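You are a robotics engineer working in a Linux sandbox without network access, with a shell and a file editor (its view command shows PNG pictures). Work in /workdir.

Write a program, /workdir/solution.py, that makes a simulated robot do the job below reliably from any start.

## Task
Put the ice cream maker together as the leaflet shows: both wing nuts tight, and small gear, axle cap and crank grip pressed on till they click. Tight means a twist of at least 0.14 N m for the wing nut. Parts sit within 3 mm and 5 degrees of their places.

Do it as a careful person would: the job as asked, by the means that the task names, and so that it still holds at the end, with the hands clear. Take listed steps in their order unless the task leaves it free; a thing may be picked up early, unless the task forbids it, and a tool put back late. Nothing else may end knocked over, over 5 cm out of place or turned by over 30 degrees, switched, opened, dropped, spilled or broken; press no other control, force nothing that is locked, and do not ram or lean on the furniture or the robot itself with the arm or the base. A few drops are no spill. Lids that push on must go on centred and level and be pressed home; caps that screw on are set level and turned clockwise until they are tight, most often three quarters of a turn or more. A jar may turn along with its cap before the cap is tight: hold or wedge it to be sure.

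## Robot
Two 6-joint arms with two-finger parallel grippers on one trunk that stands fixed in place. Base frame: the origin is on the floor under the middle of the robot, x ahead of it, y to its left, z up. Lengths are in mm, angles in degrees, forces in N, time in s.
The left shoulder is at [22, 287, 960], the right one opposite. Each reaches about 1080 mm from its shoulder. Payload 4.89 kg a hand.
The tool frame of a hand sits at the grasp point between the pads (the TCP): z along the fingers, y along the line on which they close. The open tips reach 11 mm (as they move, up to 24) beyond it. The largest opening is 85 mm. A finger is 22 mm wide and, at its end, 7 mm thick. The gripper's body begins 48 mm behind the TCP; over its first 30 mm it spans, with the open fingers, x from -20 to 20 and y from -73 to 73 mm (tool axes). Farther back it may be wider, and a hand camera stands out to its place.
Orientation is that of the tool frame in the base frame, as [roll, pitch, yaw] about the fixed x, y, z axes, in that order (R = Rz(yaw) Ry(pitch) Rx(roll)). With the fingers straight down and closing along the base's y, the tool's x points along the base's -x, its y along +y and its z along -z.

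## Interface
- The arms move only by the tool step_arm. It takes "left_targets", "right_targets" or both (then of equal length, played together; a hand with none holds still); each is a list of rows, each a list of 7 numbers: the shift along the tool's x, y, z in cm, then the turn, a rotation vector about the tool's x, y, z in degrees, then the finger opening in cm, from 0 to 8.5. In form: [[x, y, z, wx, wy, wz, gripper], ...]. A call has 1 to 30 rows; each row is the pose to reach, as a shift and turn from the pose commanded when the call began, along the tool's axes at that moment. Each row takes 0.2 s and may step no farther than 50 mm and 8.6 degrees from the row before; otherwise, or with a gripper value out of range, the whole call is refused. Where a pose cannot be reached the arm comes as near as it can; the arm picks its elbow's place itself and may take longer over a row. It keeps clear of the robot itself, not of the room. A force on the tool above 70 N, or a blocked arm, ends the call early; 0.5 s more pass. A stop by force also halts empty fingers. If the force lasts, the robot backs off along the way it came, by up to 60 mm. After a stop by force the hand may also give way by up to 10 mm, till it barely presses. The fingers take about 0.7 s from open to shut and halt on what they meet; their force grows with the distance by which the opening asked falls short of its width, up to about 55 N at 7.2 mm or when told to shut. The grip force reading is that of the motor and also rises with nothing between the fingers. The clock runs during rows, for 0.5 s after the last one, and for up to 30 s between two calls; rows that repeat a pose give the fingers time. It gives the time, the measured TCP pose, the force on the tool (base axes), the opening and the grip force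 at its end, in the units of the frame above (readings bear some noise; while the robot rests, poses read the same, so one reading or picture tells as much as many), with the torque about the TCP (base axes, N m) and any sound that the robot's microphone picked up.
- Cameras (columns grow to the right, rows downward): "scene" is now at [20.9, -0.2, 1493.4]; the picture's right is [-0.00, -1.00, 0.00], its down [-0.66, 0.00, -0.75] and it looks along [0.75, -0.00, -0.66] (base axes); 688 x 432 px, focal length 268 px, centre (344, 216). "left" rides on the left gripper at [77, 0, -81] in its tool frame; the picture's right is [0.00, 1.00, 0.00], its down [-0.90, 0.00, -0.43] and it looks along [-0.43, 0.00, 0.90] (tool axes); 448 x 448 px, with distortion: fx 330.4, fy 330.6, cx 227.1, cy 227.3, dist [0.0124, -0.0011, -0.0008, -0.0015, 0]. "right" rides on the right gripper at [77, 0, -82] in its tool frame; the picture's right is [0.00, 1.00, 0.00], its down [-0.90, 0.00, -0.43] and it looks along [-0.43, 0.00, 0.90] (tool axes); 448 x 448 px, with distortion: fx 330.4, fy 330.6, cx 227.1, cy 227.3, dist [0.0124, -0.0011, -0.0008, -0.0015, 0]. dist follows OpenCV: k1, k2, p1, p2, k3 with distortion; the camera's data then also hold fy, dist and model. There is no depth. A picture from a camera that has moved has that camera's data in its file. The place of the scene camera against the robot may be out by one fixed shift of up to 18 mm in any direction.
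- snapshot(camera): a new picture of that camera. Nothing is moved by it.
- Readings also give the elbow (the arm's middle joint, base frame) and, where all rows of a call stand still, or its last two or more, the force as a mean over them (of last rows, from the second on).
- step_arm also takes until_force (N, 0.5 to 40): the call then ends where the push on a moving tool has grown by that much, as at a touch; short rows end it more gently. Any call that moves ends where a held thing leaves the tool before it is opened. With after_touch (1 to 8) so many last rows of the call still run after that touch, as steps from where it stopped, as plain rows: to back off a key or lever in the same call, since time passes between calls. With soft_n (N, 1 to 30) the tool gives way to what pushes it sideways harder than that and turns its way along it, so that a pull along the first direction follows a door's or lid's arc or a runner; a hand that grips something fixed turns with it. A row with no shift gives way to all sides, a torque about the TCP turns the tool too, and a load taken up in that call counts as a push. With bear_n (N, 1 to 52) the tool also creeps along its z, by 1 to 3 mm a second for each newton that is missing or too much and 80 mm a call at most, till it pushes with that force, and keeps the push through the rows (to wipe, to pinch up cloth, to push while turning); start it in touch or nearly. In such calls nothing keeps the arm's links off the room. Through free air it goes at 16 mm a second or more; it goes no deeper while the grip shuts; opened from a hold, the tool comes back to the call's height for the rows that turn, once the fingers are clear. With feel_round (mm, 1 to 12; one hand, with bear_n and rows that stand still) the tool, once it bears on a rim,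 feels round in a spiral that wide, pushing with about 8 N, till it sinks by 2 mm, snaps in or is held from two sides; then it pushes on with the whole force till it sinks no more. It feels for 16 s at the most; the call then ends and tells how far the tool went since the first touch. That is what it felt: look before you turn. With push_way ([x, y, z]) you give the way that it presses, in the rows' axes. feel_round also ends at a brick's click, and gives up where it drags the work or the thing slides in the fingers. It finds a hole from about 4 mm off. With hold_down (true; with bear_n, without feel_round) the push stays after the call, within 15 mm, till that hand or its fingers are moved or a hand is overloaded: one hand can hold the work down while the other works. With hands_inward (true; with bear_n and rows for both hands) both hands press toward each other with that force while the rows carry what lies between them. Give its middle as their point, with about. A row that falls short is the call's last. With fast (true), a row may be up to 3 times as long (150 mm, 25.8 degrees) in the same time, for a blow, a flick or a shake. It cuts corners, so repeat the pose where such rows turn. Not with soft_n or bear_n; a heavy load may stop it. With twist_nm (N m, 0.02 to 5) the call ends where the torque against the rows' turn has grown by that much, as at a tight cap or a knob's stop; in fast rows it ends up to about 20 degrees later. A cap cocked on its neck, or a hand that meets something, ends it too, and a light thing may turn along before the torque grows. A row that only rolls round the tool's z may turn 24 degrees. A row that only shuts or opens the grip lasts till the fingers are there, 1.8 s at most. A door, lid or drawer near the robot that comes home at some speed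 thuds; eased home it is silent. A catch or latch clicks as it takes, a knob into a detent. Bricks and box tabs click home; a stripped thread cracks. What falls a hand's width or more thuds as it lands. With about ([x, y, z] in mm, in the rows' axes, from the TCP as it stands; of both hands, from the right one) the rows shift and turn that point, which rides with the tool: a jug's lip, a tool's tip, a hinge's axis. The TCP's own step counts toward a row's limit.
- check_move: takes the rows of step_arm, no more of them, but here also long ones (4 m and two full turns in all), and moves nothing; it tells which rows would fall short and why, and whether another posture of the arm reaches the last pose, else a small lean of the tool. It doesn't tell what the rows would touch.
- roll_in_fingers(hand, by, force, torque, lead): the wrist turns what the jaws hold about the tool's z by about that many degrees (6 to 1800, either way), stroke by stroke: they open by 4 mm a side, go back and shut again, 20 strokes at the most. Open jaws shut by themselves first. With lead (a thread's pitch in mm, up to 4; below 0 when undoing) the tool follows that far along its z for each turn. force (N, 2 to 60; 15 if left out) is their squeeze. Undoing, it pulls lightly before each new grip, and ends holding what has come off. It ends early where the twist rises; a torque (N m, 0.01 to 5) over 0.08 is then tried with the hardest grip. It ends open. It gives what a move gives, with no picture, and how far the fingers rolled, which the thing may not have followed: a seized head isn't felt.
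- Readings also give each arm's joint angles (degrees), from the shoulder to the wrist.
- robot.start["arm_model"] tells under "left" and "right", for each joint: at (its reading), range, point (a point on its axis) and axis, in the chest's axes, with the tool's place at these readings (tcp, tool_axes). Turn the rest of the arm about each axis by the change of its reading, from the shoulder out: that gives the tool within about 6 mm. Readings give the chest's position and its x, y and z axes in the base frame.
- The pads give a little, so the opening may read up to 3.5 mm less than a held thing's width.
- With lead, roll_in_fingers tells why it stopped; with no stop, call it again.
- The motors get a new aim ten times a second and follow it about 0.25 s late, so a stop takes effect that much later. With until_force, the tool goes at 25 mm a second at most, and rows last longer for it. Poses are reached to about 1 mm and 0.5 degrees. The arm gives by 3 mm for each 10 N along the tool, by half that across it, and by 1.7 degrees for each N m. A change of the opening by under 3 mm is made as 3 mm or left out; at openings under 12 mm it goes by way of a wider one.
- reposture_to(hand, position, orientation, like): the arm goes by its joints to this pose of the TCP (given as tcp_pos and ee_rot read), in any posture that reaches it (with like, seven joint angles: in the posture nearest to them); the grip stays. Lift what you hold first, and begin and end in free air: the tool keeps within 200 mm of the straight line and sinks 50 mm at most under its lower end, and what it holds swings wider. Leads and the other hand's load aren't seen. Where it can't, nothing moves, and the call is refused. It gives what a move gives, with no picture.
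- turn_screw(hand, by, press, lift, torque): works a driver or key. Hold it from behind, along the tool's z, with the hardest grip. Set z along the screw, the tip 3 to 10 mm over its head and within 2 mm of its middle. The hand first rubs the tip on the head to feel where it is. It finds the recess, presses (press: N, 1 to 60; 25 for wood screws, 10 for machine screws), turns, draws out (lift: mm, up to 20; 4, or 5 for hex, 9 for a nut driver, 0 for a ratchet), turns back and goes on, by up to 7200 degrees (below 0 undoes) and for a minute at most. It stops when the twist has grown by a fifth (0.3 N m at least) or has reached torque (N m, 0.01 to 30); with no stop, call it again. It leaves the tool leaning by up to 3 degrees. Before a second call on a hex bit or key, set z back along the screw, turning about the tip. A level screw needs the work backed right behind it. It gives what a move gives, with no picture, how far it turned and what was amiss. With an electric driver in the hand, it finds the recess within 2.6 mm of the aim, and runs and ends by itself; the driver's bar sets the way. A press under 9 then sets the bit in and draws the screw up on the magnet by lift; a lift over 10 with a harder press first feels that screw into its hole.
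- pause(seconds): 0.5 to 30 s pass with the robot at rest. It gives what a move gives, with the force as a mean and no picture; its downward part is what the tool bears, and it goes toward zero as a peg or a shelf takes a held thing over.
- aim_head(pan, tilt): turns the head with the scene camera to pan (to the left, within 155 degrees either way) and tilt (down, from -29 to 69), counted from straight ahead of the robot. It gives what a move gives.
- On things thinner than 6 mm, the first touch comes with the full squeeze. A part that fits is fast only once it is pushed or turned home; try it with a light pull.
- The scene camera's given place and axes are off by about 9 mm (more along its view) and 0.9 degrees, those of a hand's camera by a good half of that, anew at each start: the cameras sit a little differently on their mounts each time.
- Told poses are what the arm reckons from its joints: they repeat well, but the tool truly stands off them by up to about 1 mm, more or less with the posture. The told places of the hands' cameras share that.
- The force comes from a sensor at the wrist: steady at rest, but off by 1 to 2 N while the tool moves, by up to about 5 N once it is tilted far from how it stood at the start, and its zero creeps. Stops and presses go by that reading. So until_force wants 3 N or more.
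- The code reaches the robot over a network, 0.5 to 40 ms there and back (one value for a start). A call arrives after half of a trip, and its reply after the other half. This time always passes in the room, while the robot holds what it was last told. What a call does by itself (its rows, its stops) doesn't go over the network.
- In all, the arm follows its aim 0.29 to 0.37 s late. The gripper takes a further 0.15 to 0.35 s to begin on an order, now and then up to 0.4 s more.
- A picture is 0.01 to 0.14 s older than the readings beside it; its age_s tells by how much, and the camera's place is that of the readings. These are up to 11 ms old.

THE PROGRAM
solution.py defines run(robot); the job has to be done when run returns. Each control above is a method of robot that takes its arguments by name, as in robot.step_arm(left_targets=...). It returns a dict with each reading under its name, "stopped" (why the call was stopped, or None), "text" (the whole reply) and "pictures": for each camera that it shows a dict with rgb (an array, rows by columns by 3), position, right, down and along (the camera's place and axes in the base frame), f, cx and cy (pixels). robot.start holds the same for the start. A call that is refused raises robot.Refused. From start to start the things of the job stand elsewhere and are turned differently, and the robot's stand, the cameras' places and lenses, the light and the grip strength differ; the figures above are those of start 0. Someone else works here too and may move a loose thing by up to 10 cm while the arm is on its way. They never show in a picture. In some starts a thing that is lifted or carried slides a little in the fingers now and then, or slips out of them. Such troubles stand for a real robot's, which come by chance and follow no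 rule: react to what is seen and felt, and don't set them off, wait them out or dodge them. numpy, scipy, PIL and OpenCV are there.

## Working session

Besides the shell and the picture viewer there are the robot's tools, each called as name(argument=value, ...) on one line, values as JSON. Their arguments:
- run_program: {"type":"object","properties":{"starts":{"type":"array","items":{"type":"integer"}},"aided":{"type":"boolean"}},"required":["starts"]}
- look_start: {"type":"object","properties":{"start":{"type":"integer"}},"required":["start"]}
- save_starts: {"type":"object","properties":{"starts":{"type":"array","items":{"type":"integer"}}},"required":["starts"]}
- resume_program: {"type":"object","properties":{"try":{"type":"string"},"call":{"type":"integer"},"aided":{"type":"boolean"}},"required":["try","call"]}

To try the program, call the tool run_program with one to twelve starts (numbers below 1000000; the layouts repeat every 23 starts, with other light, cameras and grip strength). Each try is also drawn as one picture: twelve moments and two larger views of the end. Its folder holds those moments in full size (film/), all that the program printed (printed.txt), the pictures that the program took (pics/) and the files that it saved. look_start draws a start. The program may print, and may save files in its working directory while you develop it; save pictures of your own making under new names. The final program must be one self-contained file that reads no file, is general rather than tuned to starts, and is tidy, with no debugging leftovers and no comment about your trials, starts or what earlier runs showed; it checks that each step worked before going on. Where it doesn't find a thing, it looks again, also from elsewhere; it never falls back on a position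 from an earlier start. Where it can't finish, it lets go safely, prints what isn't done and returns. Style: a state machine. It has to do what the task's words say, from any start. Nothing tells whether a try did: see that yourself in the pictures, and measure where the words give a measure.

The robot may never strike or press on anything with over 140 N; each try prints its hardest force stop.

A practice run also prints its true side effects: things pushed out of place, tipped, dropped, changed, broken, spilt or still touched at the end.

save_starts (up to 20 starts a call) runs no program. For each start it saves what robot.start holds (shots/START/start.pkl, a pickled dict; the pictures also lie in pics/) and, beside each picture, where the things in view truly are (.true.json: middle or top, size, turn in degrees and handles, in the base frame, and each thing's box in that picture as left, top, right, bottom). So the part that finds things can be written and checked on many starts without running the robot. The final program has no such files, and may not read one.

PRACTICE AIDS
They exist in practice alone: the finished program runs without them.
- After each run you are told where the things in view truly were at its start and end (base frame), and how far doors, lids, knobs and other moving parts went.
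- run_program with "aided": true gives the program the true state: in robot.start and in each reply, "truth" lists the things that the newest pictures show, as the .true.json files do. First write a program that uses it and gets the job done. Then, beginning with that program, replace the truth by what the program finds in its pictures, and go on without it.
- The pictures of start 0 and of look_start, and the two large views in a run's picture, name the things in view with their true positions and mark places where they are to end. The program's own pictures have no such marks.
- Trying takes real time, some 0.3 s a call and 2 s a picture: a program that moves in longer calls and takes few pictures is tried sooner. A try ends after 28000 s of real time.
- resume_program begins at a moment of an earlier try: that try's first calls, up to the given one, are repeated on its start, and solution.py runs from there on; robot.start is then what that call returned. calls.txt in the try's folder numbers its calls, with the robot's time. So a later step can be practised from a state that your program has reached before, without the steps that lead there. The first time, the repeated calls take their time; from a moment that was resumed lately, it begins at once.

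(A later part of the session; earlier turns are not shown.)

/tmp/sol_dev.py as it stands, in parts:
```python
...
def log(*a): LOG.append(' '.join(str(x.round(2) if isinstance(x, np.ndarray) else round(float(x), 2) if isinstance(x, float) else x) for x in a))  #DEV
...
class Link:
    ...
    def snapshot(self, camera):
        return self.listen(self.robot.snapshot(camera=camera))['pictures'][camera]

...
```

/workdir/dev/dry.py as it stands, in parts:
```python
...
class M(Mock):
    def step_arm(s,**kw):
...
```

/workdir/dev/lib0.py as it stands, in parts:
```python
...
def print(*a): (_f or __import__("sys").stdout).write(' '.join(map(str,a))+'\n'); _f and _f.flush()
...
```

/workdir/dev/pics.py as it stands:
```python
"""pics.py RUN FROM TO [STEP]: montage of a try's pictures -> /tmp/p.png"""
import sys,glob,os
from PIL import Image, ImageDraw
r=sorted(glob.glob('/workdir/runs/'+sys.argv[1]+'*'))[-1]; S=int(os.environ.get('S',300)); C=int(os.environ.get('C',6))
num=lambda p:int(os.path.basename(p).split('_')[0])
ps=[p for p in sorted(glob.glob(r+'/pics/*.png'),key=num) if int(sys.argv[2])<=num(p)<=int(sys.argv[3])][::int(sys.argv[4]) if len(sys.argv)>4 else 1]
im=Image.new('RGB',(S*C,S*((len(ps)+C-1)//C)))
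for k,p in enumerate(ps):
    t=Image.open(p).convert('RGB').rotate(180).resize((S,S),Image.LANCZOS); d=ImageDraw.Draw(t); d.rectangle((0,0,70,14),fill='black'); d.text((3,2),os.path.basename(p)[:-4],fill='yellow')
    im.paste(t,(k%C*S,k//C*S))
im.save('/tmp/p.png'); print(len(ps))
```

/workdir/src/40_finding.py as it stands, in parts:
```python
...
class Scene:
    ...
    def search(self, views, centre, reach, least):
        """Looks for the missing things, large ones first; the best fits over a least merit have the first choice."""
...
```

run_program(starts=[274,275,279,281,282,283,284,285], aided=true)

```text
start 274: the program ran to its end; ended at 1122 s after 501 calls; force stops 0; side effects: none; picture: runs/038_start274/film.png
truly, at the start (base frame, mm): cream can middle [886.0, 168.0, 798.0], turned 109.0 degrees; dasher middle [775.0, 170.0, 820.0], turned -90.0 degrees; can cover middle [890.0, 307.0, 770.0], turned 75.0 degrees; gear bridge middle [944.0, -263.0, 785.0], turned 112.0 degrees; flanged bush middle [785.0, 307.0, 767.0], turned -54.0 degrees; wheel spacer middle [828.0, 419.0, 763.0], turned -46.0 degrees; crank wheel middle [780.0, -153.0, 774.0], turned -5.0 degrees; wing nut middle [759.0, 237.0, 766.0], turned 28.0 degrees; wing nut middle [696.0, 316.0, 766.0], turned -179.0 degrees; small gear middle [854.0, -364.0, 764.0], turned -158.0 degrees; axle cap middle [719.0, -230.0, 767.0], turned -108.0 degrees; crank grip middle [916.0, -114.0, 770.0], turned -13.0 degrees
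truly, at the end (base frame, mm): cream can middle [890.0, 0.0, 810.0], turned 138.0 degrees; dasher middle [890.0, 0.0, 835.0], turned 89.0 degrees; can cover middle [890.0, 0.0, 854.0], turned 135.0 degrees; gear bridge middle [911.0, -1.0, 886.0], turned -91.0 degrees; flanged bush middle [890.0, 0.0, 876.0], turned 67.0 degrees; wheel spacer middle [946.0, -1.0, 880.0], turned -27.0 degrees; crank wheel middle [946.0, -1.0, 900.0], turned -90.0 degrees; wing nut middle [891.0, 73.0, 885.0], turned -93.0 degrees; wing nut middle [889.0, -74.0, 885.0], turned -40.0 degrees; small gear middle [890.0, 0.0, 890.0], turned 125.0 degrees; axle cap middle [947.0, -1.0, 904.0], turned 102.0 degrees; crank grip middle [977.0, -2.0, 913.0], turned -136.0 degrees
The left wing nut is tight: 0.26 N m.
The right wing nut is tight: 0.28 N m.
The ice cream maker is put together.

start 275: the program ran to its end; ended at 1427 s after 636 calls; force stops 0; side effects: none; picture: runs/038_start275/film.png
truly, at the start (base frame, mm): cream can middle [870.0, 270.0, 798.0], turned -90.0 degrees; dasher middle [725.0, 270.0, 820.0], turned -90.0 degrees; can cover middle [865.0, 424.0, 770.0], turned -70.0 degrees; gear bridge middle [802.0, -219.0, 785.0], turned 54.0 degrees; flanged bush middle [760.0, 469.0, 767.0], turned -5.0 degrees; wheel spacer middle [857.0, 507.0, 763.0], turned 82.0 degrees; crank wheel middle [749.0, -51.0, 774.0], turned 2.0 degrees; wing nut middle [699.0, 411.0, 766.0], turned 86.0 degrees; wing nut middle [621.0, 337.0, 756.0], turned -73.0 degrees; small gear middle [744.0, -190.0, 764.0], turned -89.0 degrees; axle cap middle [668.0, -158.0, 767.0], turned -157.0 degrees; crank grip middle [731.0, 26.0, 770.0], turned -158.0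 degrees; ice cream maker tub middle [840.0, 100.0, 824.0], turned -90.0 degrees; ice cream maker work board middle [790.0, 100.0, 774.0], turned -90.0 degrees
truly, at the end (base frame, mm): cream can middle [840.0, 100.0, 810.0], turned -35.0 degrees; dasher middle [840.0, 100.0, 835.0], turned 89.0 degrees; can cover middle [840.0, 100.0, 854.0], turned -84.0 degrees; gear bridge middle [862.0, 100.0, 886.0], turned -91.0 degrees; flanged bush middle [840.0, 100.0, 876.0], turned -8.0 degrees; crank wheel middle [897.0, 99.0, 900.0], turned -92.0 degrees; wing nut middle [841.0, 173.0, 885.0], turned 55.0 degrees; wing nut middle [839.0, 26.0, 885.0], turned -34.0 degrees; small gear middle [840.0, 100.0, 890.0], turned -90.0 degrees; axle cap middle [897.0, 99.0, 904.0], turned -160.0 degrees; crank grip middle [928.0, 98.0, 913.0], turned -125.0 degrees
truly, parts that move: salad spinner crank turns from 0 (shut) to 360 (open) degrees: 0 at the start, 0 to 0 on the way, 0 at the end; kitchen scale tare button slides from 0 (shut) to 2 (open) mm: -0 at the start, -0 to -0 on the way, -0 at the end; white tart box right side turns from 90 (shut) to 0 (open) degrees: 0 at the start, 0 to 0 on the way, 0 at the end; white tart box right back ear turns from 90 (shut) to 0 (open) degrees: 0 at the start, 0 to 0 on the way, 0 at the end; white tart box right front ear turns from 90 (shut) to 0 (open) degrees: -0 at the start, -0 to -0 on the way, -0 at the end
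Setback (dasher): the part has slipped out of the hand
Setback (dasher): the part is caught
Setback (can cover): the part has slipped out of the hand
Setback (gear bridge): the part is out of place
The left wing nut is tight: 0.27 N m.
Setback (right wing nut): the part is not in the hand
The right wing nut is tight: 0.27 N m.
The ice cream maker is put together.

start 279: the program ran to its end; ended at 1210 s after 530 calls; force stops 0; side effects: none; picture: runs/038_start279/film.png
truly, at the start (base frame, mm): cream can middle [920.0, 120.0, 798.0], turned -90.0 degrees; dasher middle [775.0, 120.0, 820.0], turned -90.0 degrees; can cover middle [920.0, 240.0, 770.0], turned -90.0 degrees; gear bridge middle [947.0, -342.0, 782.0], turned -152.0 degrees; flanged bush middle [812.0, 394.0, 761.0], turned 2.0 degrees; wheel spacer middle [897.0, 345.0, 763.0], turned 112.0 degrees; crank wheel middle [751.0, -245.0, 774.0], turned 61.0 degrees; wing nut middle [739.0, 96.0, 766.0], turned -25.0 degrees; wing nut middle [680.0, 163.0, 759.0], turned 117.0 degrees; small gear middle [888.0, -433.0, 764.0], turned -129.0 degrees; axle cap middle [730.0, -335.0, 767.0], turned -90.0 degrees; crank grip middle [764.0, -394.0, 770.0], turned -54.0 degrees; ice cream maker work board middle [840.0, -50.0, 774.0], turned -90.0 degrees; ice cream maker tub middle [890.0, -50.0, 824.0], turned -90.0 degrees
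truly, at the end (base frame, mm): cream can middle [891.0, -50.0, 810.0], turned -68.0 degrees; dasher middle [892.0, -50.0, 835.0], turned -91.0 degrees; can cover middle [892.0, -50.0, 854.0], turned -32.0 degrees; gear bridge middle [913.0, -50.0, 886.0], turned -91.0 degrees; flanged bush middle [892.0, -49.0, 876.0], turned -38.0 degrees; wheel spacer middle [948.0, -51.0, 880.0], turned 158.0 degrees; crank wheel middle [948.0, -51.0, 900.0], turned -90.0 degrees; wing nut middle [893.0, 24.0, 885.0], turned 28.0 degrees; wing nut middle [891.0, -123.0, 885.0], turned 56.0 degrees; small gear middle [892.0, -50.0, 890.0], turned -127.0 degrees; axle cap middle [949.0, -51.0, 904.0], turned 130.0 degrees; crank grip middle [979.0, -51.0, 913.0], turned -79.0 degrees
truly, parts that move: salad spinner crank turns from 0 (shut) to 360 (open) degrees: 0 at the start, 0 to 0 on the way, 0 at the end; kitchen scale tare button slides from 0 (shut) to 2 (open) mm: -0 at the start, -0 to -0 on the way, -0 at the end
Setback (can cover): the part is not in the hand
Setback (left wing nut): the part is not in the hand
The left wing nut is tight: 0.26 N m.
The right wing nut is tight: 0.31 N m.
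The ice cream maker is put together.

start 281: the program ran to its end; ended at 1035 s after 511 calls; force stops 0; side effects: none; picture: runs/038_start281/film.png
truly, at the start (base frame, mm): cream can middle [832.0, 148.0, 798.0], turned -19.0 degrees; dasher middle [725.0, 120.0, 820.0], turned -90.0 degrees; can cover middle [877.0, 336.0, 770.0], turned -125.0 degrees; gear bridge middle [864.0, -255.0, 787.0], turned 94.0 degrees; flanged bush middle [752.0, 207.0, 767.0], turned -7.0 degrees; crank wheel middle [715.0, -230.0, 774.0], turned -90.0 degrees; wing nut middle [734.0, 32.0, 766.0], turned -137.0 degrees; wing nut middle [628.0, 213.0, 761.0], turned 8.0 degrees; small gear middle [873.0, -385.0, 764.0], turned -138.0 degrees; axle cap middle [665.0, -328.0, 767.0], turned -73.0 degrees; crank grip middle [690.0, -407.0, 770.0], turned 89.0 degrees
truly, at the end (base frame, mm): cream can middle [839.0, -50.0, 810.0], turned 23.0 degrees; dasher middle [839.0, -50.0, 835.0], turned 87.0 degrees; can cover middle [840.0, -49.0, 854.0], turned -53.0 degrees; gear bridge middle [861.0, -50.0, 886.0], turned -90.0 degrees; flanged bush middle [840.0, -49.0, 876.0], turned 83.0 degrees; wheel spacer middle [896.0, -49.0, 880.0], turned 8.0 degrees; crank wheel middle [896.0, -50.0, 900.0], turned -88.0 degrees; wing nut middle [840.0, 24.0, 885.0], turned 54.0 degrees; wing nut middle [839.0, -123.0, 885.0], turned -124.0 degrees; small gear middle [839.0, -50.0, 890.0], turned -128.0 degrees; crank grip middle [927.0, -49.0, 913.0], turned 153.0 degrees
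truly, parts that move: kitchen scale tare button slides from 0 (shut) to 2 (open) mm: -0 at the start, -0 to -0 on the way, -0 at the end
Setback (can cover): the part has slipped out of the hand
The left wing nut is tight: 0.29 N m.
The right wing nut is tight: 0.27 N m.
The ice cream maker is put together.

start 282: the program ran to its end; ended at 1245 s after 566 calls; force stops 0; side effects: none; picture: runs/038_start282/film.png
truly, at the start (base frame, mm): cream can middle [891.0, 204.0, 798.0], turned -166.0 degrees; dasher middle [775.0, 220.0, 820.0], turned -90.0 degrees; can cover middle [916.0, 435.0, 770.0], turned -130.0 degrees; gear bridge middle [911.0, -180.0, 786.0], turned -90.0 degrees; flanged bush middle [905.0, 318.0, 767.0], turned -40.0 degrees; wheel spacer middle [815.0, 415.0, 763.0], turned 12.0 degrees; crank wheel middle [793.0, -104.0, 774.0], turned -16.0 degrees; wing nut middle [964.0, 334.0, 766.0], turned -177.0 degrees; wing nut middle [680.0, 407.0, 757.0], turned -96.0 degrees; small gear middle [841.0, -326.0, 764.0], turned -1.0 degrees; axle cap middle [710.0, -273.0, 767.0], turned -19.0 degrees; crank grip middle [781.0, -202.0, 770.0], turned 18.0 degrees; ice cream maker work board middle [840.0, 50.0, 774.0], turned -90.0 degrees; ice cream maker tub middle [890.0, 50.0, 824.0], turned -90.0 degrees
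truly, at the end (base frame, mm): cream can middle [890.0, 48.0, 810.0], turned -130.0 degrees; dasher middle [890.0, 48.0, 835.0], turned 89.0 degrees; can cover middle [890.0, 48.0, 854.0], turned -113.0 degrees; gear bridge middle [911.0, 47.0, 886.0], turned -92.0 degrees; flanged bush middle [890.0, 48.0, 876.0], turned -63.0 degrees; crank wheel middle [946.0, 45.0, 900.0], turned -92.0 degrees; small gear middle [890.0, 48.0, 890.0], turned -55.0 degrees; crank grip middle [977.0, 44.0, 913.0], turned -60.0 degrees
truly, parts that move: kitchen scale tare button slides from 0 (shut) to 2 (open) mm: -0 at the start, -0 to -0 on the way, -0 at the end
The left wing nut is tight: 0.28 N m.
The right wing nut is tight: 0.26 N m.
Setback (wheel spacer): the part has slipped out of the hand
Setback (crank grip): the part has slipped out of the hand
The ice cream maker is put together.

start 283: the program ran to its end; ended at 1060 s after 493 calls; force stops 0; side effects: none; picture: runs/038_start283/film.png
truly, at the start (base frame, mm): cream can middle [899.0, 158.0, 798.0], turned -24.0 degrees; dasher middle [725.0, 170.0, 820.0], turned -90.0 degrees; can cover middle [892.0, 381.0, 770.0], turned -101.0 degrees; gear bridge middle [851.0, -286.0, 786.0], turned 56.0 degrees; flanged bush middle [806.0, 441.0, 758.0], turned -104.0 degrees; wheel spacer middle [711.0, 389.0, 763.0], turned 123.0 degrees; crank wheel middle [680.0, -126.0, 774.0], turned -17.0 degrees; wing nut middle [954.0, 276.0, 757.0], turned 122.0 degrees; wing nut middle [628.0, 244.0, 761.0], turned -173.0 degrees; small gear middle [745.0, -290.0, 764.0], turned -90.0 degrees; axle cap middle [680.0, -285.0, 767.0], turned -90.0 degrees; crank grip middle [730.0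, -368.0, 770.0], turned -32.0 degrees; ice cream maker work board middle [790.0, 0.0, 774.0], turned -90.0 degrees; ice cream maker tub middle [840.0, 0.0, 824.0], turned -90.0 degrees
truly, at the end (base frame, mm): cream can middle [840.0, 0.0, 810.0], turned -23.0 degrees; dasher middle [840.0, 0.0, 835.0], turned 90.0 degrees; can cover middle [840.0, 1.0, 854.0], turned -23.0 degrees; gear bridge middle [862.0, 0.0, 886.0], turned -91.0 degrees; flanged bush middle [841.0, 1.0, 876.0], turned -46.0 degrees; wheel spacer middle [897.0, 0.0, 880.0], turned -114.0 degrees; crank wheel middle [897.0, 0.0, 900.0], turned -91.0 degrees; wing nut middle [841.0, 74.0, 885.0], turned 56.0 degrees; wing nut middle [840.0, -73.0, 885.0], turned -178.0 degrees; small gear middle [841.0, 1.0, 890.0], turned 162.0 degrees; axle cap middle [897.0, 0.0, 904.0], turned 130.0 degrees; crank grip middle [928.0, -1.0, 913.0], turned -139.0 degrees
truly, parts that move: kitchen scale tare button slides from 0 (shut) to 2 (open) mm: -0 at the start, -0 to -0 on the way, -0 at the end
The left wing nut is tight: 0.27 N m.
The right wing nut is tight: 0.26 N m.
The ice cream maker is put together.

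start 284: the program ran to its end; ended at 1227 s after 535 calls; force stops 0; side effects: none; picture: runs/038_start284/film.png
truly, at the start (base frame, mm): cream can middle [964.0, 231.0, 798.0], turned 69.0 degrees; dasher middle [775.0, 220.0, 820.0], turned -90.0 degrees; can cover middle [827.0, 473.0, 769.0], turned 179.0 degrees; gear bridge middle [952.0, -245.0, 781.0], turned -163.0 degrees; flanged bush middle [887.0, 338.0, 767.0], turned -13.0 degrees; wheel spacer middle [931.0, 379.0, 763.0], turned 44.0 degrees; crank wheel middle [738.0, -1.0, 774.0], turned 121.0 degrees; wing nut middle [826.0, 204.0, 766.0], turned -111.0 degrees; wing nut middle [681.0, 417.0, 758.0], turned -80.0 degrees; small gear middle [887.0, -332.0, 764.0], turned 109.0 degrees; axle cap middle [714.0, -216.0, 767.0], turned -14.0 degrees; crank grip middle [771.0, -268.0, 770.0], turned -46.0 degrees
truly, at the end (base frame, mm): cream can middle [892.0, 47.0, 810.0], turned 68.0 degrees; dasher middle [892.0, 47.0, 835.0], turned 92.0 degrees; can cover middle [893.0, 47.0, 854.0], turned 96.0 degrees; gear bridge middle [914.0, 46.0, 886.0], turned -92.0 degrees; flanged bush middle [893.0, 47.0, 876.0], turned 35.0 degrees; crank wheel middle [949.0, 45.0, 900.0], turned -93.0 degrees; wing nut middle [894.0, 121.0, 885.0], turned -46.0 degrees; wing nut middle [891.0, -26.0, 885.0], turned -20.0 degrees; small gear middle [893.0, 47.0, 890.0], turned 88.0 degrees; axle cap middle [950.0, 45.0, 904.0], turned 73.0 degrees; crank grip middle [980.0, 43.0, 913.0], turned -139.0 degrees
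truly, parts that move: kitchen scale tare button slides from 0 (shut) to 2 (open) mm: -0 at the start, -0 to -0 on the way, -0 at the end
The left wing nut is tight: 0.27 N m.
The right wing nut is tight: 0.29 N m.
Setback (crank wheel): this grasp does not suit the machine
The ice cream maker is put together.

start 285: the program ran to its end; ended at 1238 s after 542 calls; force stops 0; side effects: none; picture: runs/038_start285/film.png
truly, at the start (base frame, mm): cream can middle [812.0, 108.0, 798.0], turned -102.0 degrees; dasher middle [725.0, 120.0, 820.0], turned -90.0 degrees; can cover middle [891.0, 293.0, 770.0], turned 45.0 degrees; gear bridge middle [880.0, -255.0, 787.0], turned -145.0 degrees; flanged bush middle [770.0, 268.0, 767.0], turned 149.0 degrees; wheel spacer middle [721.0, 397.0, 754.0], turned 13.0 degrees; crank wheel middle [686.0, -204.0, 774.0], turned -99.0 degrees; wing nut middle [920.0, 158.0, 766.0], turned -173.0 degrees; wing nut middle [673.0, 335.0, 766.0], turned -63.0 degrees; small gear middle [777.0, -402.0, 764.0], turned 116.0 degrees; axle cap middle [680.0, -335.0, 767.0], turned -90.0 degrees; crank grip middle [728.0, -324.0, 770.0], turned 30.0 degrees; ice cream maker work board middle [790.0, -50.0, 774.0], turned -90.0 degrees; ice cream maker tub middle [840.0, -50.0, 824.0], turned -90.0 degrees
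truly, at the end (base frame, mm): cream can middle [840.0, -52.0, 810.0], turned -39.0 degrees; dasher middle [840.0, -52.0, 835.0], turned 90.0 degrees; can cover middle [841.0, -52.0, 854.0], turned 82.0 degrees; gear bridge middle [862.0, -52.0, 886.0], turned -89.0 degrees; flanged bush middle [840.0, -52.0, 876.0], turned -99.0 degrees; wheel spacer middle [897.0, -52.0, 880.0], turned -97.0 degrees; crank wheel middle [897.0, -52.0, 900.0], turned -90.0 degrees; wing nut middle [841.0, -126.0, 885.0], turned 81.0 degrees; wing nut middle [840.0, 21.0, 885.0], turned 1.0 degrees; small gear middle [840.0, -52.0, 890.0], turned 126.0 degrees; axle cap middle [897.0, -52.0, 904.0], turned 76.0 degrees; crank grip middle [928.0, -52.0, 913.0], turned 124.0 degrees
truly, parts that move: kitchen scale tare button slides from 0 (shut) to 2 (open) mm: -0 at the start, -0 to -0 on the way, -0 at the end
Setback (gear bridge): the part has moved
Setback (gear bridge): the part is not where it was
Setback (gear bridge): the fingers met something
The left wing nut is tight: 0.25 N m.
Setback (right wing nut): the part is not in the hand
The right wing nut is tight: 0.25 N m.
The ice cream maker is put together.
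```

```bash
cd /workdir && cat > dev/screws.py <<'EOF'
import glob,re,sys,numpy as np,ast
for g in sys.argv[1:]:
  for f in sorted(glob.glob('/workdir/runs/%s/log.txt'%g)):
    L=open(f).read().splitlines(); 
    for i,l in enumerate(L):
        if l.startswith('== screw'):
            j=next((k for k in range(i+1,len(L)) if L[k].startswith('==')),len(L)); seg=L[i:j]
            calls=[x for x in seg if x.startswith('    . ')]; stops=sum('twist_nm' in x and 'in row' in x for x in calls)
            F=[np.array(ast.literal_eval(re.search(r'F(\[.*?\])',x).group(1))) for x in calls]
            st=[x for x in seg if x.startswith('stroke')]; ch=next((x for x in L[j:j+14] if x.startswith('check')),'')
            print(f.split('/')[-2][:3],f.split('/')[-2][-3:],i+1,l.split()[2][0],'calls',len(calls),'stops',stops,'strokes',len(st),'lean',next((x.split()[2] for x in seg if x.startswith('screw lean')),''),'Fxy %.0f Fz %.0f'%(max([np.hypot(*v[:2]) for v in F] or [0]),max([abs(v[2]) for v in F] or [0])),'tw',st[-1].split()[-1] if st else '',ch[:38])
EOF
python3 dev/screws.py '032_*' '035_*' '038_*'
```

```text
032 223 292 l calls 40 stops 1 strokes 13 lean 1.0 Fxy 3 Fz 1 tw 0.27 check 0.55 off [-0.31  0.71  0.36] til
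032 223 427 r calls 46 stops 1 strokes 14 lean 0.0 Fxy 5 Fz 2 tw 0.26 check 0.61 off [-1.12  0.73  1.49] til
032 224 276 l calls 36 stops 1 strokes 13 lean 4.0 Fxy 4 Fz 2 tw 0.28 check 0.6 off [-0.37  0.52  0.36] tilt
032 224 432 r calls 42 stops 1 strokes 14 lean 0.0 Fxy 4 Fz 4 tw 0.26 check 0.61 off [0.11 0.25 0.73] tilt 2
032 225 266 l calls 59 stops 3 strokes 13 lean 0.0 Fxy 5 Fz 1 tw 0.28 check 0.63 off [0.26 0.06 0.21] tilt 0
032 225 393 r calls 40 stops 1 strokes 14 lean 4.0 Fxy 3 Fz 1 tw 0.3 check 0.66 off [-0.28 -0.11  0.9 ] til
032 226 272 l calls 37 stops 1 strokes 13 lean 0.0 Fxy 3 Fz 3 tw 0.3 check 0.57 off [-0.74  0.85  1.58] til
032 226 408 r calls 43 stops 1 strokes 13 lean 0.0 Fxy 6 Fz 3 tw 0.28 check 0.49 off [ 0.13 -0.75  0.91] til
032 228 749 l calls 36 stops 1 strokes 13 lean 4.0 Fxy 3 Fz 1 tw 0.24 check 0.56 off [-0.11  0.59  1.11] til
032 232 311 l calls 51 stops 2 strokes 13 lean 11.0 Fxy 5 Fz 3 tw 0.28 check 0.53 off [0.33 0.09 1.13] tilt 3
032 232 532 r calls 36 stops 1 strokes 13 lean 0.0 Fxy 6 Fz 1 tw 0.27 check 0.55 off [ 0.13 -0.6   0.43] til
032 233 271 l calls 39 stops 1 strokes 14 lean 7.0 Fxy 3 Fz 3 tw 0.26 check 0.51 off [ 0.53 -0.05  0.37] til
032 233 380 r calls 42 stops 1 strokes 13 lean 2.0 Fxy 5 Fz 1 tw 0.27 check 0.61 off [-0.02  0.42  0.46] til
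032 236 475 l calls 36 stops 1 strokes 13 lean 2.0 Fxy 4 Fz 3 tw 0.24 check 0.49 off [ 0.26 -1.32 -0.31] til
032 236 739 r calls 50 stops 2 strokes 13 lean 8.0 Fxy 5 Fz 2 tw 0.26 check 0.56 off [ 0.34 -0.1   0.13] til
032 238 277 l calls 36 stops 1 strokes 13 lean 1.0 Fxy 4 Fz 3 tw 0.25 check 0.45 off [ 0.51 -0.24  0.16] til
032 238 441 r calls 45 stops 1 strokes 13 lean 7.0 Fxy 4 Fz 2 tw 0.24 check 0.56 off [-0.5  -0.94  1.19] til
032 241 270 l calls 38 stops 1 strokes 13 lean 2.0 Fxy 4 Fz 4 tw 0.25 check 0.57 off [-0.51  0.06  0.43] til
032 241 431 r calls 37 stops 1 strokes 13 lean 8.0 Fxy 5 Fz 1 tw 0.24 check 0.67 off [0.02 0.01 0.58] tilt 2
032 242 283 l calls 39 stops 1 strokes 13 lean 4.0 Fxy 3 Fz 2 tw 0.24 check 0.59 off [-0.64 -0.06  0.58] til
032 242 439 r calls 38 stops 1 strokes 14 lean 4.0 Fxy 3 Fz 1 tw 0.25 check 0.55 off [ 0.37 -0.25  0.41] til
032 245 605 l calls 38 stops 1 strokes 13 lean 0.0 Fxy 3 Fz 3 tw 0.32 check 0.59 off [ 0.04 -0.42 -0.19] til
032 245 766 r calls 43 stops 1 strokes 13 lean 11.0 Fxy 3 Fz 3 tw 0.26 check 0.59 off [ 0.57  0.37 -0.14] til
035 246 602 l calls 36 stops 1 strokes 13 lean 1.0 Fxy 2 Fz 3 tw 0.26 check 0.61 off [-0.45  0.36  0.38] til
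035 246 808 r calls 38 stops 1 strokes 14 lean 0.0 Fxy 3 Fz 3 tw 0.29 check 0.51 off [0.38 0.2  0.89] tilt 4
035 247 316 l calls 38 stops 1 strokes 14 lean 4.0 Fxy 3 Fz 2 tw 0.27 check 0.57 off [ 0.1  -0.46  0.16] til
035 247 474 r calls 38 stops 1 strokes 14 lean 0.0 Fxy 3 Fz 4 tw 0.25 check 0.59 off [ 0.15 -0.02  0.21] til
035 248 420 l calls 37 stops 1 strokes 13 lean 0.0 Fxy 5 Fz 3 tw 0.27 check 0.53 off [-0.69  0.69  0.68] til
035 248 541 r calls 47 stops 1 strokes 14 lean 4.0 Fxy 4 Fz 1 tw 0.27 check 0.59 off [ 0.25 -0.12  0.48] til
035 250 392 l calls 44 stops 2 strokes 13 lean 1.0 Fxy 2 Fz 3 tw 0.31 check 0.58 off [-0.04  0.02  0.99] til
035 250 535 r calls 46 stops 1 strokes 14 lean 0.0 Fxy 2 Fz 4 tw 0.28 check 0.55 off [ 0.76 -0.81  0.01] til
035 251 394 l calls 39 stops 1 strokes 14 lean 4.0 Fxy 4 Fz 2 tw 0.26 check 0.63 off [0.47 0.25 0.56] tilt 1
035 251 529 r calls 45 stops 1 strokes 13 lean 4.0 Fxy 4 Fz 5 tw 0.29 check 0.49 off [0.73 0.37 0.09] tilt 3
035 252 262 l calls 37 stops 1 strokes 13 lean 0.0 Fxy 2 Fz 3 tw 0.3 check 0.54 off [-0.01  0.06  0.51] til
035 252 458 r calls 43 stops 1 strokes 13 lean 4.0 Fxy 3 Fz 4 tw 0.25 check 0.64 off [0.1  0.2  0.47] tilt 0
035 253 341 l calls 36 stops 1 strokes 13 lean 1.0 Fxy 3 Fz 2 tw 0.27 check 0.54 off [ 0.35 -0.33  0.14] til
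035 253 475 r calls 41 stops 1 strokes 13 lean 0.0 Fxy 2 Fz 3 tw 0.25 check 0.6 off [ 0.53 -0.81 -0.31] tilt
035 254 664 l calls 35 stops 1 strokes 13 lean 0.0 Fxy 4 Fz 1 tw 0.27 check 0.48 off [-0.3   0.59  1.44] til
035 254 797 r calls 37 stops 1 strokes 14 lean 0.0 Fxy 4 Fz 2 tw 0.26 check 0.57 off [ 0.45 -0.01  0.2 ] til
035 255 396 l calls 38 stops 1 strokes 13 lean 11.0 Fxy 4 Fz 2 tw 0.3 check 0.59 off [ 0.15 -0.32 -0.34] til
035 255 555 r calls 45 stops 1 strokes 14 lean 0.0 Fxy 2 Fz 2 tw 0.24 check 0.55 off [-0.83 -1.43  1.87] til
035 256 428 l calls 46 stops 2 strokes 14 lean 7.0 Fxy 3 Fz 2 tw 0.27 check 0.6 off [-0.09 -0.19  0.84] tilt
035 256 544 r calls 35 stops 1 strokes 13 lean 2.0 Fxy 3 Fz 1 tw 0.27 check 0.55 off [ 0.04 -0.46  0.3 ] til
038 274 266 l calls 36 stops 1 strokes 13 lean 4.0 Fxy 7 Fz 4 tw 0.26 check 0.6 off [-0.08  0.86  0.97] tilt
038 274 397 r calls 38 stops 1 strokes 13 lean 4.0 Fxy 3 Fz 2 tw 0.28 check 0.63 off [-1.04  0.47  1.32] til
038 275 441 l calls 38 stops 1 strokes 14 lean 0.0 Fxy 3 Fz 2 tw 0.27 check 0.58 off [-0.3  -0.56  0.36] til
038 275 611 r calls 45 stops 1 strokes 13 lean 4.0 Fxy 4 Fz 3 tw 0.27 check 0.52 off [-0.15 -0.3   0.52] til
038 279 342 l calls 38 stops 1 strokes 14 lean 7.0 Fxy 4 Fz 2 tw 0.26 check 0.6 off [ 0.12 -0.3   0.33] tilt
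038 279 449 r calls 37 stops 1 strokes 14 lean 2.0 Fxy 4 Fz 3 tw 0.31 check 0.58 off [-0.02 -0.15  0.92] til
038 281 300 l calls 57 stops 2 strokes 15 lean 1.0 Fxy 4 Fz 3 tw 0.29 check 0.48 off [ 0.53 -0.66 -0.38] til
038 281 430 r calls 44 stops 1 strokes 14 lean 0.0 Fxy 5 Fz 5 tw 0.27 check 0.6 off [ 0.59 -0.33  0.13] tilt
038 282 308 l calls 36 stops 1 strokes 13 lean 1.0 Fxy 2 Fz 2 tw 0.28 check 0.5 off [ 0.86 -0.21 -0.28] tilt
038 282 440 r calls 40 stops 1 strokes 13 lean 7.0 Fxy 3 Fz 1 tw 0.26 check 0.51 off [-0.27  0.14  0.57] til
038 283 291 l calls 38 stops 1 strokes 14 lean 0.0 Fxy 4 Fz 2 tw 0.27 check 0.64 off [ 0.02 -0.39  0.39] til
038 283 409 r calls 42 stops 1 strokes 13 lean 0.0 Fxy 3 Fz 2 tw 0.26 check 0.56 off [ 0.08 -0.3   0.68] til
038 284 273 l calls 35 stops 1 strokes 13 lean 2.0 Fxy 4 Fz 3 tw 0.27 check 0.58 off [-0.22  0.37  0.08] til
038 284 433 r calls 37 stops 1 strokes 13 lean 7.0 Fxy 4 Fz 2 tw 0.29 check 0.45 off [ 1.66  0.33 -0.79] til
038 285 346 l calls 34 stops 1 strokes 13 lean 1.0 Fxy 2 Fz 4 tw 0.25 check 0.61 off [-0.09  0.41  0.7 ] til
038 285 485 r calls 38 stops 1 strokes 14 lean 0.0 Fxy 3 Fz 4 tw 0.25 check 0.53 off [ 0.16 -0.2   0.65] til
```

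```bash
cd /workdir && awk 'NR>=172 && NR<=206 || NR>=332 && NR<=346{printf "%s:%.1f ", $1, $2-p} {p=$2}' runs/037_start279/calls.txt; cp solution.py /tmp/sol_dev.py; cat > solution.py <<'EOF'
import numpy as np
def run(robot):
    out=[]
    def say(tag,r): out.append('%s t%s p%s rot%s F%s T%s w%s | helper F%s T%s w%s j%s %s'%(tag,r['time'],r['left_tcp_pos'],r['left_ee_rot'],r['left_wrist_force'],r['left_ft_torque'],r['left_width'],r['right_wrist_force'],r['right_ft_torque'],r['right_width'],r['left_joint angles'][-1],(r['stopped'] or '')[:90]))
    def roll(a,pace,op,**o):
        r=robot.step_arm(left_targets=[[0,0,0,0,0,x,op] for x in np.linspace(0,a,int(abs(a)/pace)+2)],**o); say('roll %s op %s'%(a,op),r); return r
    say('start',robot.start); out.append(robot.start['text'][:1500])
    robot.snapshot(camera='left'); robot.snapshot(camera='right'); robot.snapshot(camera='scene')
    for stroke in range(2):
        for k in range(12): roll(15,8,0)
        robot.snapshot(camera='left'); robot.snapshot(camera='right')
        roll(-180,23.9,4.4)
    open('log.txt','w').write('\n'.join(out))
EOF
```

```text
172:1.6 173:4.3 174:0.1 175:1.1 176:2.0 177:2.1 178:3.1 179:3.5 180:2.9 181:3.3 182:2.8 183:3.5 184:3.0 185:3.5 186:2.8 187:3.4 188:3.1 189:3.8 190:3.2 191:3.2 192:2.8 193:3.7 194:1.2 195:1.1 196:1.3 197:1.2 198:1.0 199:1.0 200:1.1 201:2.8 202:1.9 203:1.3 204:1.0 205:1.0 206:1.1 332:1.0 333:1.0 334:1.1 335:1.1 336:1.0 337:1.4 338:1.1 339:2.5 340:1.4 341:1.5 342:1.8 343:4.2 344:2.5 345:2.7 346:0.0 
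```

resume_program(try="037_start279", call=193, aided=true)

```text
start 279: the program ran to its end; ended at 480 s after 33 calls; force stops 0; side effects: ic tub is still touched; ic bridge is still touched; picture: runs/039_start279/film.png
truly, at the start (base frame, mm): cream can middle [920.0, 120.0, 798.0], turned -90.0 degrees; dasher middle [775.0, 120.0, 820.0], turned -90.0 degrees; can cover middle [920.0, 240.0, 770.0], turned -90.0 degrees; gear bridge middle [947.0, -342.0, 782.0], turned -152.0 degrees; flanged bush middle [812.0, 394.0, 761.0], turned 2.0 degrees; wheel spacer middle [897.0, 345.0, 763.0], turned 112.0 degrees; crank wheel middle [751.0, -245.0, 774.0], turned 61.0 degrees; wing nut middle [739.0, 96.0, 766.0], turned -25.0 degrees; wing nut middle [680.0, 163.0, 759.0], turned 117.0 degrees; small gear middle [888.0, -433.0, 764.0], turned -129.0 degrees; axle cap middle [730.0, -335.0, 767.0], turned -90.0 degrees; crank grip middle [764.0, -394.0, 770.0], turned -54.0 degrees; ice cream maker work board middle [840.0, -50.0, 774.0], turned -90.0 degrees; ice cream maker tub middle [890.0, -50.0, 824.0], turned -90.0 degrees
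truly, at the end (base frame, mm): cream can middle [895.0, -50.0, 817.0], turned -67.0 degrees; dasher middle [892.0, -51.0, 841.0], turned -94.0 degrees; can cover middle [891.0, -52.0, 860.0], turned -56.0 degrees; gear bridge middle [913.0, -50.0, 896.0], turned -91.0 degrees; crank wheel middle [751.0, -245.0, 774.0], turned 61.0 degrees; wing nut middle [893.0, 22.0, 886.0], turned -173.0 degrees; wing nut middle [680.0, 163.0, 759.0], turned 117.0 degrees; small gear middle [888.0, -433.0, 764.0], turned -129.0 degrees; axle cap middle [730.0, -335.0, 767.0], turned -90.0 degrees; crank grip middle [768.0, -391.0, 770.0], turned 24.0 degrees; ice cream maker tub middle [891.0, -53.0, 826.0], turned -91.0 degrees; ice cream maker work board middle [840.0, -50.0, 774.0], turned -90.0 degrees; ice cream maker leaflet middle [1205.0, -52.0, 883.0], turned -76.0 degrees; herb stand work board middle [925.0, -50.0, 513.0], turned -90.0 degrees; drying arm middle [817.0, -295.0, 521.0], turned 0.0 degrees; drying arm middle [817.0, 195.0, 521.0], turned 0.0 degrees
truly, parts that move: salad spinner crank turns from 0 (shut) to 360 (open) degrees: 0 at the start, 0 to 0 on the way, 0 at the end
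```

```bash
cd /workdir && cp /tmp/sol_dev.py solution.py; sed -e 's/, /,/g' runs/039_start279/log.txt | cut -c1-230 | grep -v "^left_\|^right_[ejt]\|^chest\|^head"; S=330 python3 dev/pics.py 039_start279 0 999
```

```text
start t442.9 p[889.7,25.8,903.5] rot[173.0,-0.4,64.6] F[0.4,1.7,0.0] T[0.02,0.06,0.07] w16.0 | helper F[-1.7,-1.1,-3.4] T[0.17,-0.15,-0.18] w54.1 j-98.6 stopped in row 9 (left hand): the torque grew by the amount asked; the comman
time: 442.9
right_wrist_force: [-1.7,-1.1,-3.4]
right_ft_torque: [0.17,-0.15,-0.18]
right_width: 54.1
right_gripper_force: 1.2
left joints allow a turn about the tool's z of: [70.0,-270.0]
stopped in row 9 (left hand): the torque grew by the amount asked; the commanded pose is now the measured one
roll 15 op 0 t445.3 p[889.9,24.9,903.6] rot[173.2,-2.0,49.7] F[3.0,-0.2,-0.1] T[-0.05,0.06,0.05] w13.4 | helper F[-1.5,-0.1,-3.1] T[0.16,-0.15,-0.16] w54.1 j-113.5 
roll 15 op 0 t446.5 p[890.2,24.6,903.7] rot[173.8,-3.5,35.0] F[2.7,-1.3,0.2] T[-0.16,-0.12,0.09] w13.4 | helper F[-2.1,0.6,-3.8] T[0.16,-0.21,-0.18] w54.1 j-128.3 
roll 15 op 0 t447.9 p[890.6,24.3,903.6] rot[175.0,-4.9,20.1] F[1.3,-1.1,0.6] T[-0.09,-0.04,0.06] w13.4 | helper F[-2.0,0.5,-4.5] T[0.16,-0.19,-0.23] w54.1 j-143.3 
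roll 15 op 0 t449.2 p[890.1,24.1,903.7] rot[176.2,-6.0,5.0] F[1.9,-2.6,0.6] T[-0.16,-0.04,0.07] w13.4 | helper F[-2.1,1.6,-3.6] T[0.16,-0.18,-0.23] w54.1 j-158.4 
roll 15 op 0 t450.5 p[890.4,23.8,903.4] rot[177.8,-6.6,-10.3] F[1.3,-3.5,0.7] T[-0.24,0.01,0.06] w13.4 | helper F[-2.0,1.2,-3.3] T[0.15,-0.19,-0.23] w54.1 j-173.5 
roll 15 op 0 t451.6 p[889.5,23.8,903.5] rot[178.1,-6.8,-12.2] F[1.5,-2.7,0.0] T[-0.16,0.03,0.04] w13.1 | helper F[-1.8,0.7,-3.7] T[0.13,-0.17,-0.22] w54.1 j-175.4 
roll 15 op 0 t452.6 p[889.6,23.6,903.4] rot[178.3,-6.7,-12.2] F[1.4,-1.1,0.2] T[-0.09,0.13,-0.01] w13.1 | helper F[-2.1,0.2,-4.4] T[0.16,-0.19,-0.27] w54.1 j-175.4 
roll 15 op 0 t453.6 p[889.5,23.7,903.4] rot[178.5,-6.6,-12.2] F[1.6,-0.9,0.3] T[-0.02,0.11,0.01] w13.1 | helper F[-2.2,0.4,-4.2] T[0.15,-0.21,-0.21] w54.1 j-175.3 
roll 15 op 0 t454.7 p[889.5,22.9,903.4] rot[178.9,-6.9,-12.1] F[1.5,-0.2,0.7] T[0.12,0.14,0.04] w13.1 | helper F[-2.4,-1.2,-5.2] T[0.13,-0.21,-0.17] w54.1 j-175.1 
roll 15 op 0 t455.7 p[889.1,22.9,903.5] rot[179.0,-7.0,-12.1] F[2.2,1.8,0.5] T[0.1,0.04,0.02] w13.1 | helper F[-2.5,-1.4,-5.4] T[0.15,-0.21,-0.16] w54.1 j-175.1 
roll 15 op 0 t456.8 p[889.5,22.5,903.4] rot[179.2,-6.8,-12.5] F[2.2,3.8,0.4] T[0.07,-0.09,-0.05] w13.1 | helper F[-2.9,-2.8,-6.2] T[0.18,-0.24,-0.11] w54.1 j-175.4 
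roll 15 op 0 t457.9 p[889.4,22.5,903.5] rot[179.2,-6.8,-12.4] F[2.3,3.7,0.9] T[0.11,0.0,0.0] w13.1 | helper F[-2.9,-2.8,-6.0] T[0.18,-0.22,-0.11] w54.1 j-175.3 
roll -180 op 4.4 t460.9 p[889.0,20.3,903.8] rot[-179.4,6.9,167.5] F[0.1,-0.2,0.4] T[0.03,-0.01,-0.01] w44.2 | helper F[-2.4,-0.3,-4.7] T[0.19,-0.19,-0.2] w54.1 j4.8 
roll 15 op 0 t462.9 p[889.1,21.8,903.9] rot[179.2,6.8,152.8] F[-0.3,1.7,0.3] T[-0.12,0.01,0.09] w13.1 | helper F[-3.9,-2.9,-5.8] T[0.17,-0.23,-0.2] w54.1 j-10.0 
roll 15 op 0 t464.1 p[888.8,21.3,903.7] rot[177.5,6.4,137.4] F[0.2,2.4,0.7] T[-0.21,0.22,0.09] w13.1 | helper F[-4.3,-2.3,-6.4] T[0.15,-0.24,-0.17] w54.1 j-25.3 
roll 15 op 0 t465.4 p[888.4,21.2,903.6] rot[176.0,5.5,122.6] F[1.4,3.3,1.2] T[-0.44,0.06,0.13] w13.4 | helper F[-4.5,-1.9,-7.3] T[0.15,-0.28,-0.2] w54.1 j-40.0 
roll 15 op 0 t466.6 p[888.5,21.4,903.6] rot[175.1,4.4,107.6] F[1.1,1.8,0.0] T[-0.41,0.22,0.14] w13.4 | helper F[-4.1,-1.3,-7.9] T[0.15,-0.27,-0.18] w54.1 j-55.1 
roll 15 op 0 t467.8 p[888.0,21.4,903.5] rot[174.2,2.7,92.4] F[0.4,1.6,0.7] T[-0.3,0.22,0.12] w13.4 | helper F[-3.7,-0.8,-7.7] T[0.17,-0.32,-0.22] w54.1 j-70.2 
roll 15 op 0 t469.1 p[888.0,21.2,903.5] rot[173.7,0.9,77.6] F[-1.1,2.6,0.3] T[-0.15,0.2,0.09] w13.4 | helper F[-3.2,-1.5,-7.0] T[0.16,-0.2,-0.17] w54.1 j-85.1 
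roll 15 op 0 t470.3 p[887.9,21.3,903.5] rot[173.9,-0.8,62.7] F[-0.7,3.5,0.7] T[-0.13,0.26,0.07] w13.4 | helper F[-3.0,-1.9,-7.1] T[0.19,-0.21,-0.16] w54.1 j-100.0 
roll 15 op 0 t471.7 p[887.8,21.7,903.4] rot[174.2,-2.5,47.8] F[-0.7,3.2,1.1] T[0.03,0.32,0.09] w13.4 | helper F[-2.9,-2.0,-6.8] T[0.23,-0.19,-0.18] w54.1 j-115.1 
roll 15 op 0 t473.0 p[888.3,21.8,903.4] rot[175.1,-3.9,32.7] F[-0.4,3.9,1.1] T[0.01,0.23,0.07] w13.4 | helper F[-2.6,-1.7,-6.9] T[0.19,-0.19,-0.16] w54.1 j-130.2 
roll 15 op 0 t474.2 p[888.7,21.9,903.3] rot[176.5,-5.4,17.9] F[0.1,4.3,0.4] T[0.17,0.14,0.08] w13.1 | helper F[-2.7,-2.6,-6.8] T[0.21,-0.19,-0.12] w54.1 j-145.0 
roll 15 op 0 t475.4 p[888.8,22.0,903.3] rot[177.8,-6.2,3.0] F[-0.1,5.6,1.3] T[0.03,-0.03,0.06] w13.1 | helper F[-2.8,-3.4,-7.1] T[0.19,-0.22,-0.1] w54.4 j-159.9 
roll 15 op 0 t476.7 p[889.2,22.2,903.4] rot[179.3,-6.8,-12.3] F[2.1,4.9,0.0] T[0.01,0.03,0.09] w13.1 | helper F[-3.1,-4.1,-7.1] T[0.25,-0.24,-0.07] w54.4 j-175.2 
roll -180 op 4.4 t479.8 p[888.3,20.6,903.5] rot[-179.2,6.8,167.7] F[-0.4,-0.1,0.0] T[-0.01,-0.05,0.0] w44.2 | helper F[-1.6,-0.6,-4.5] T[0.23,-0.18,-0.14] w54.4 j5.0 
7
```

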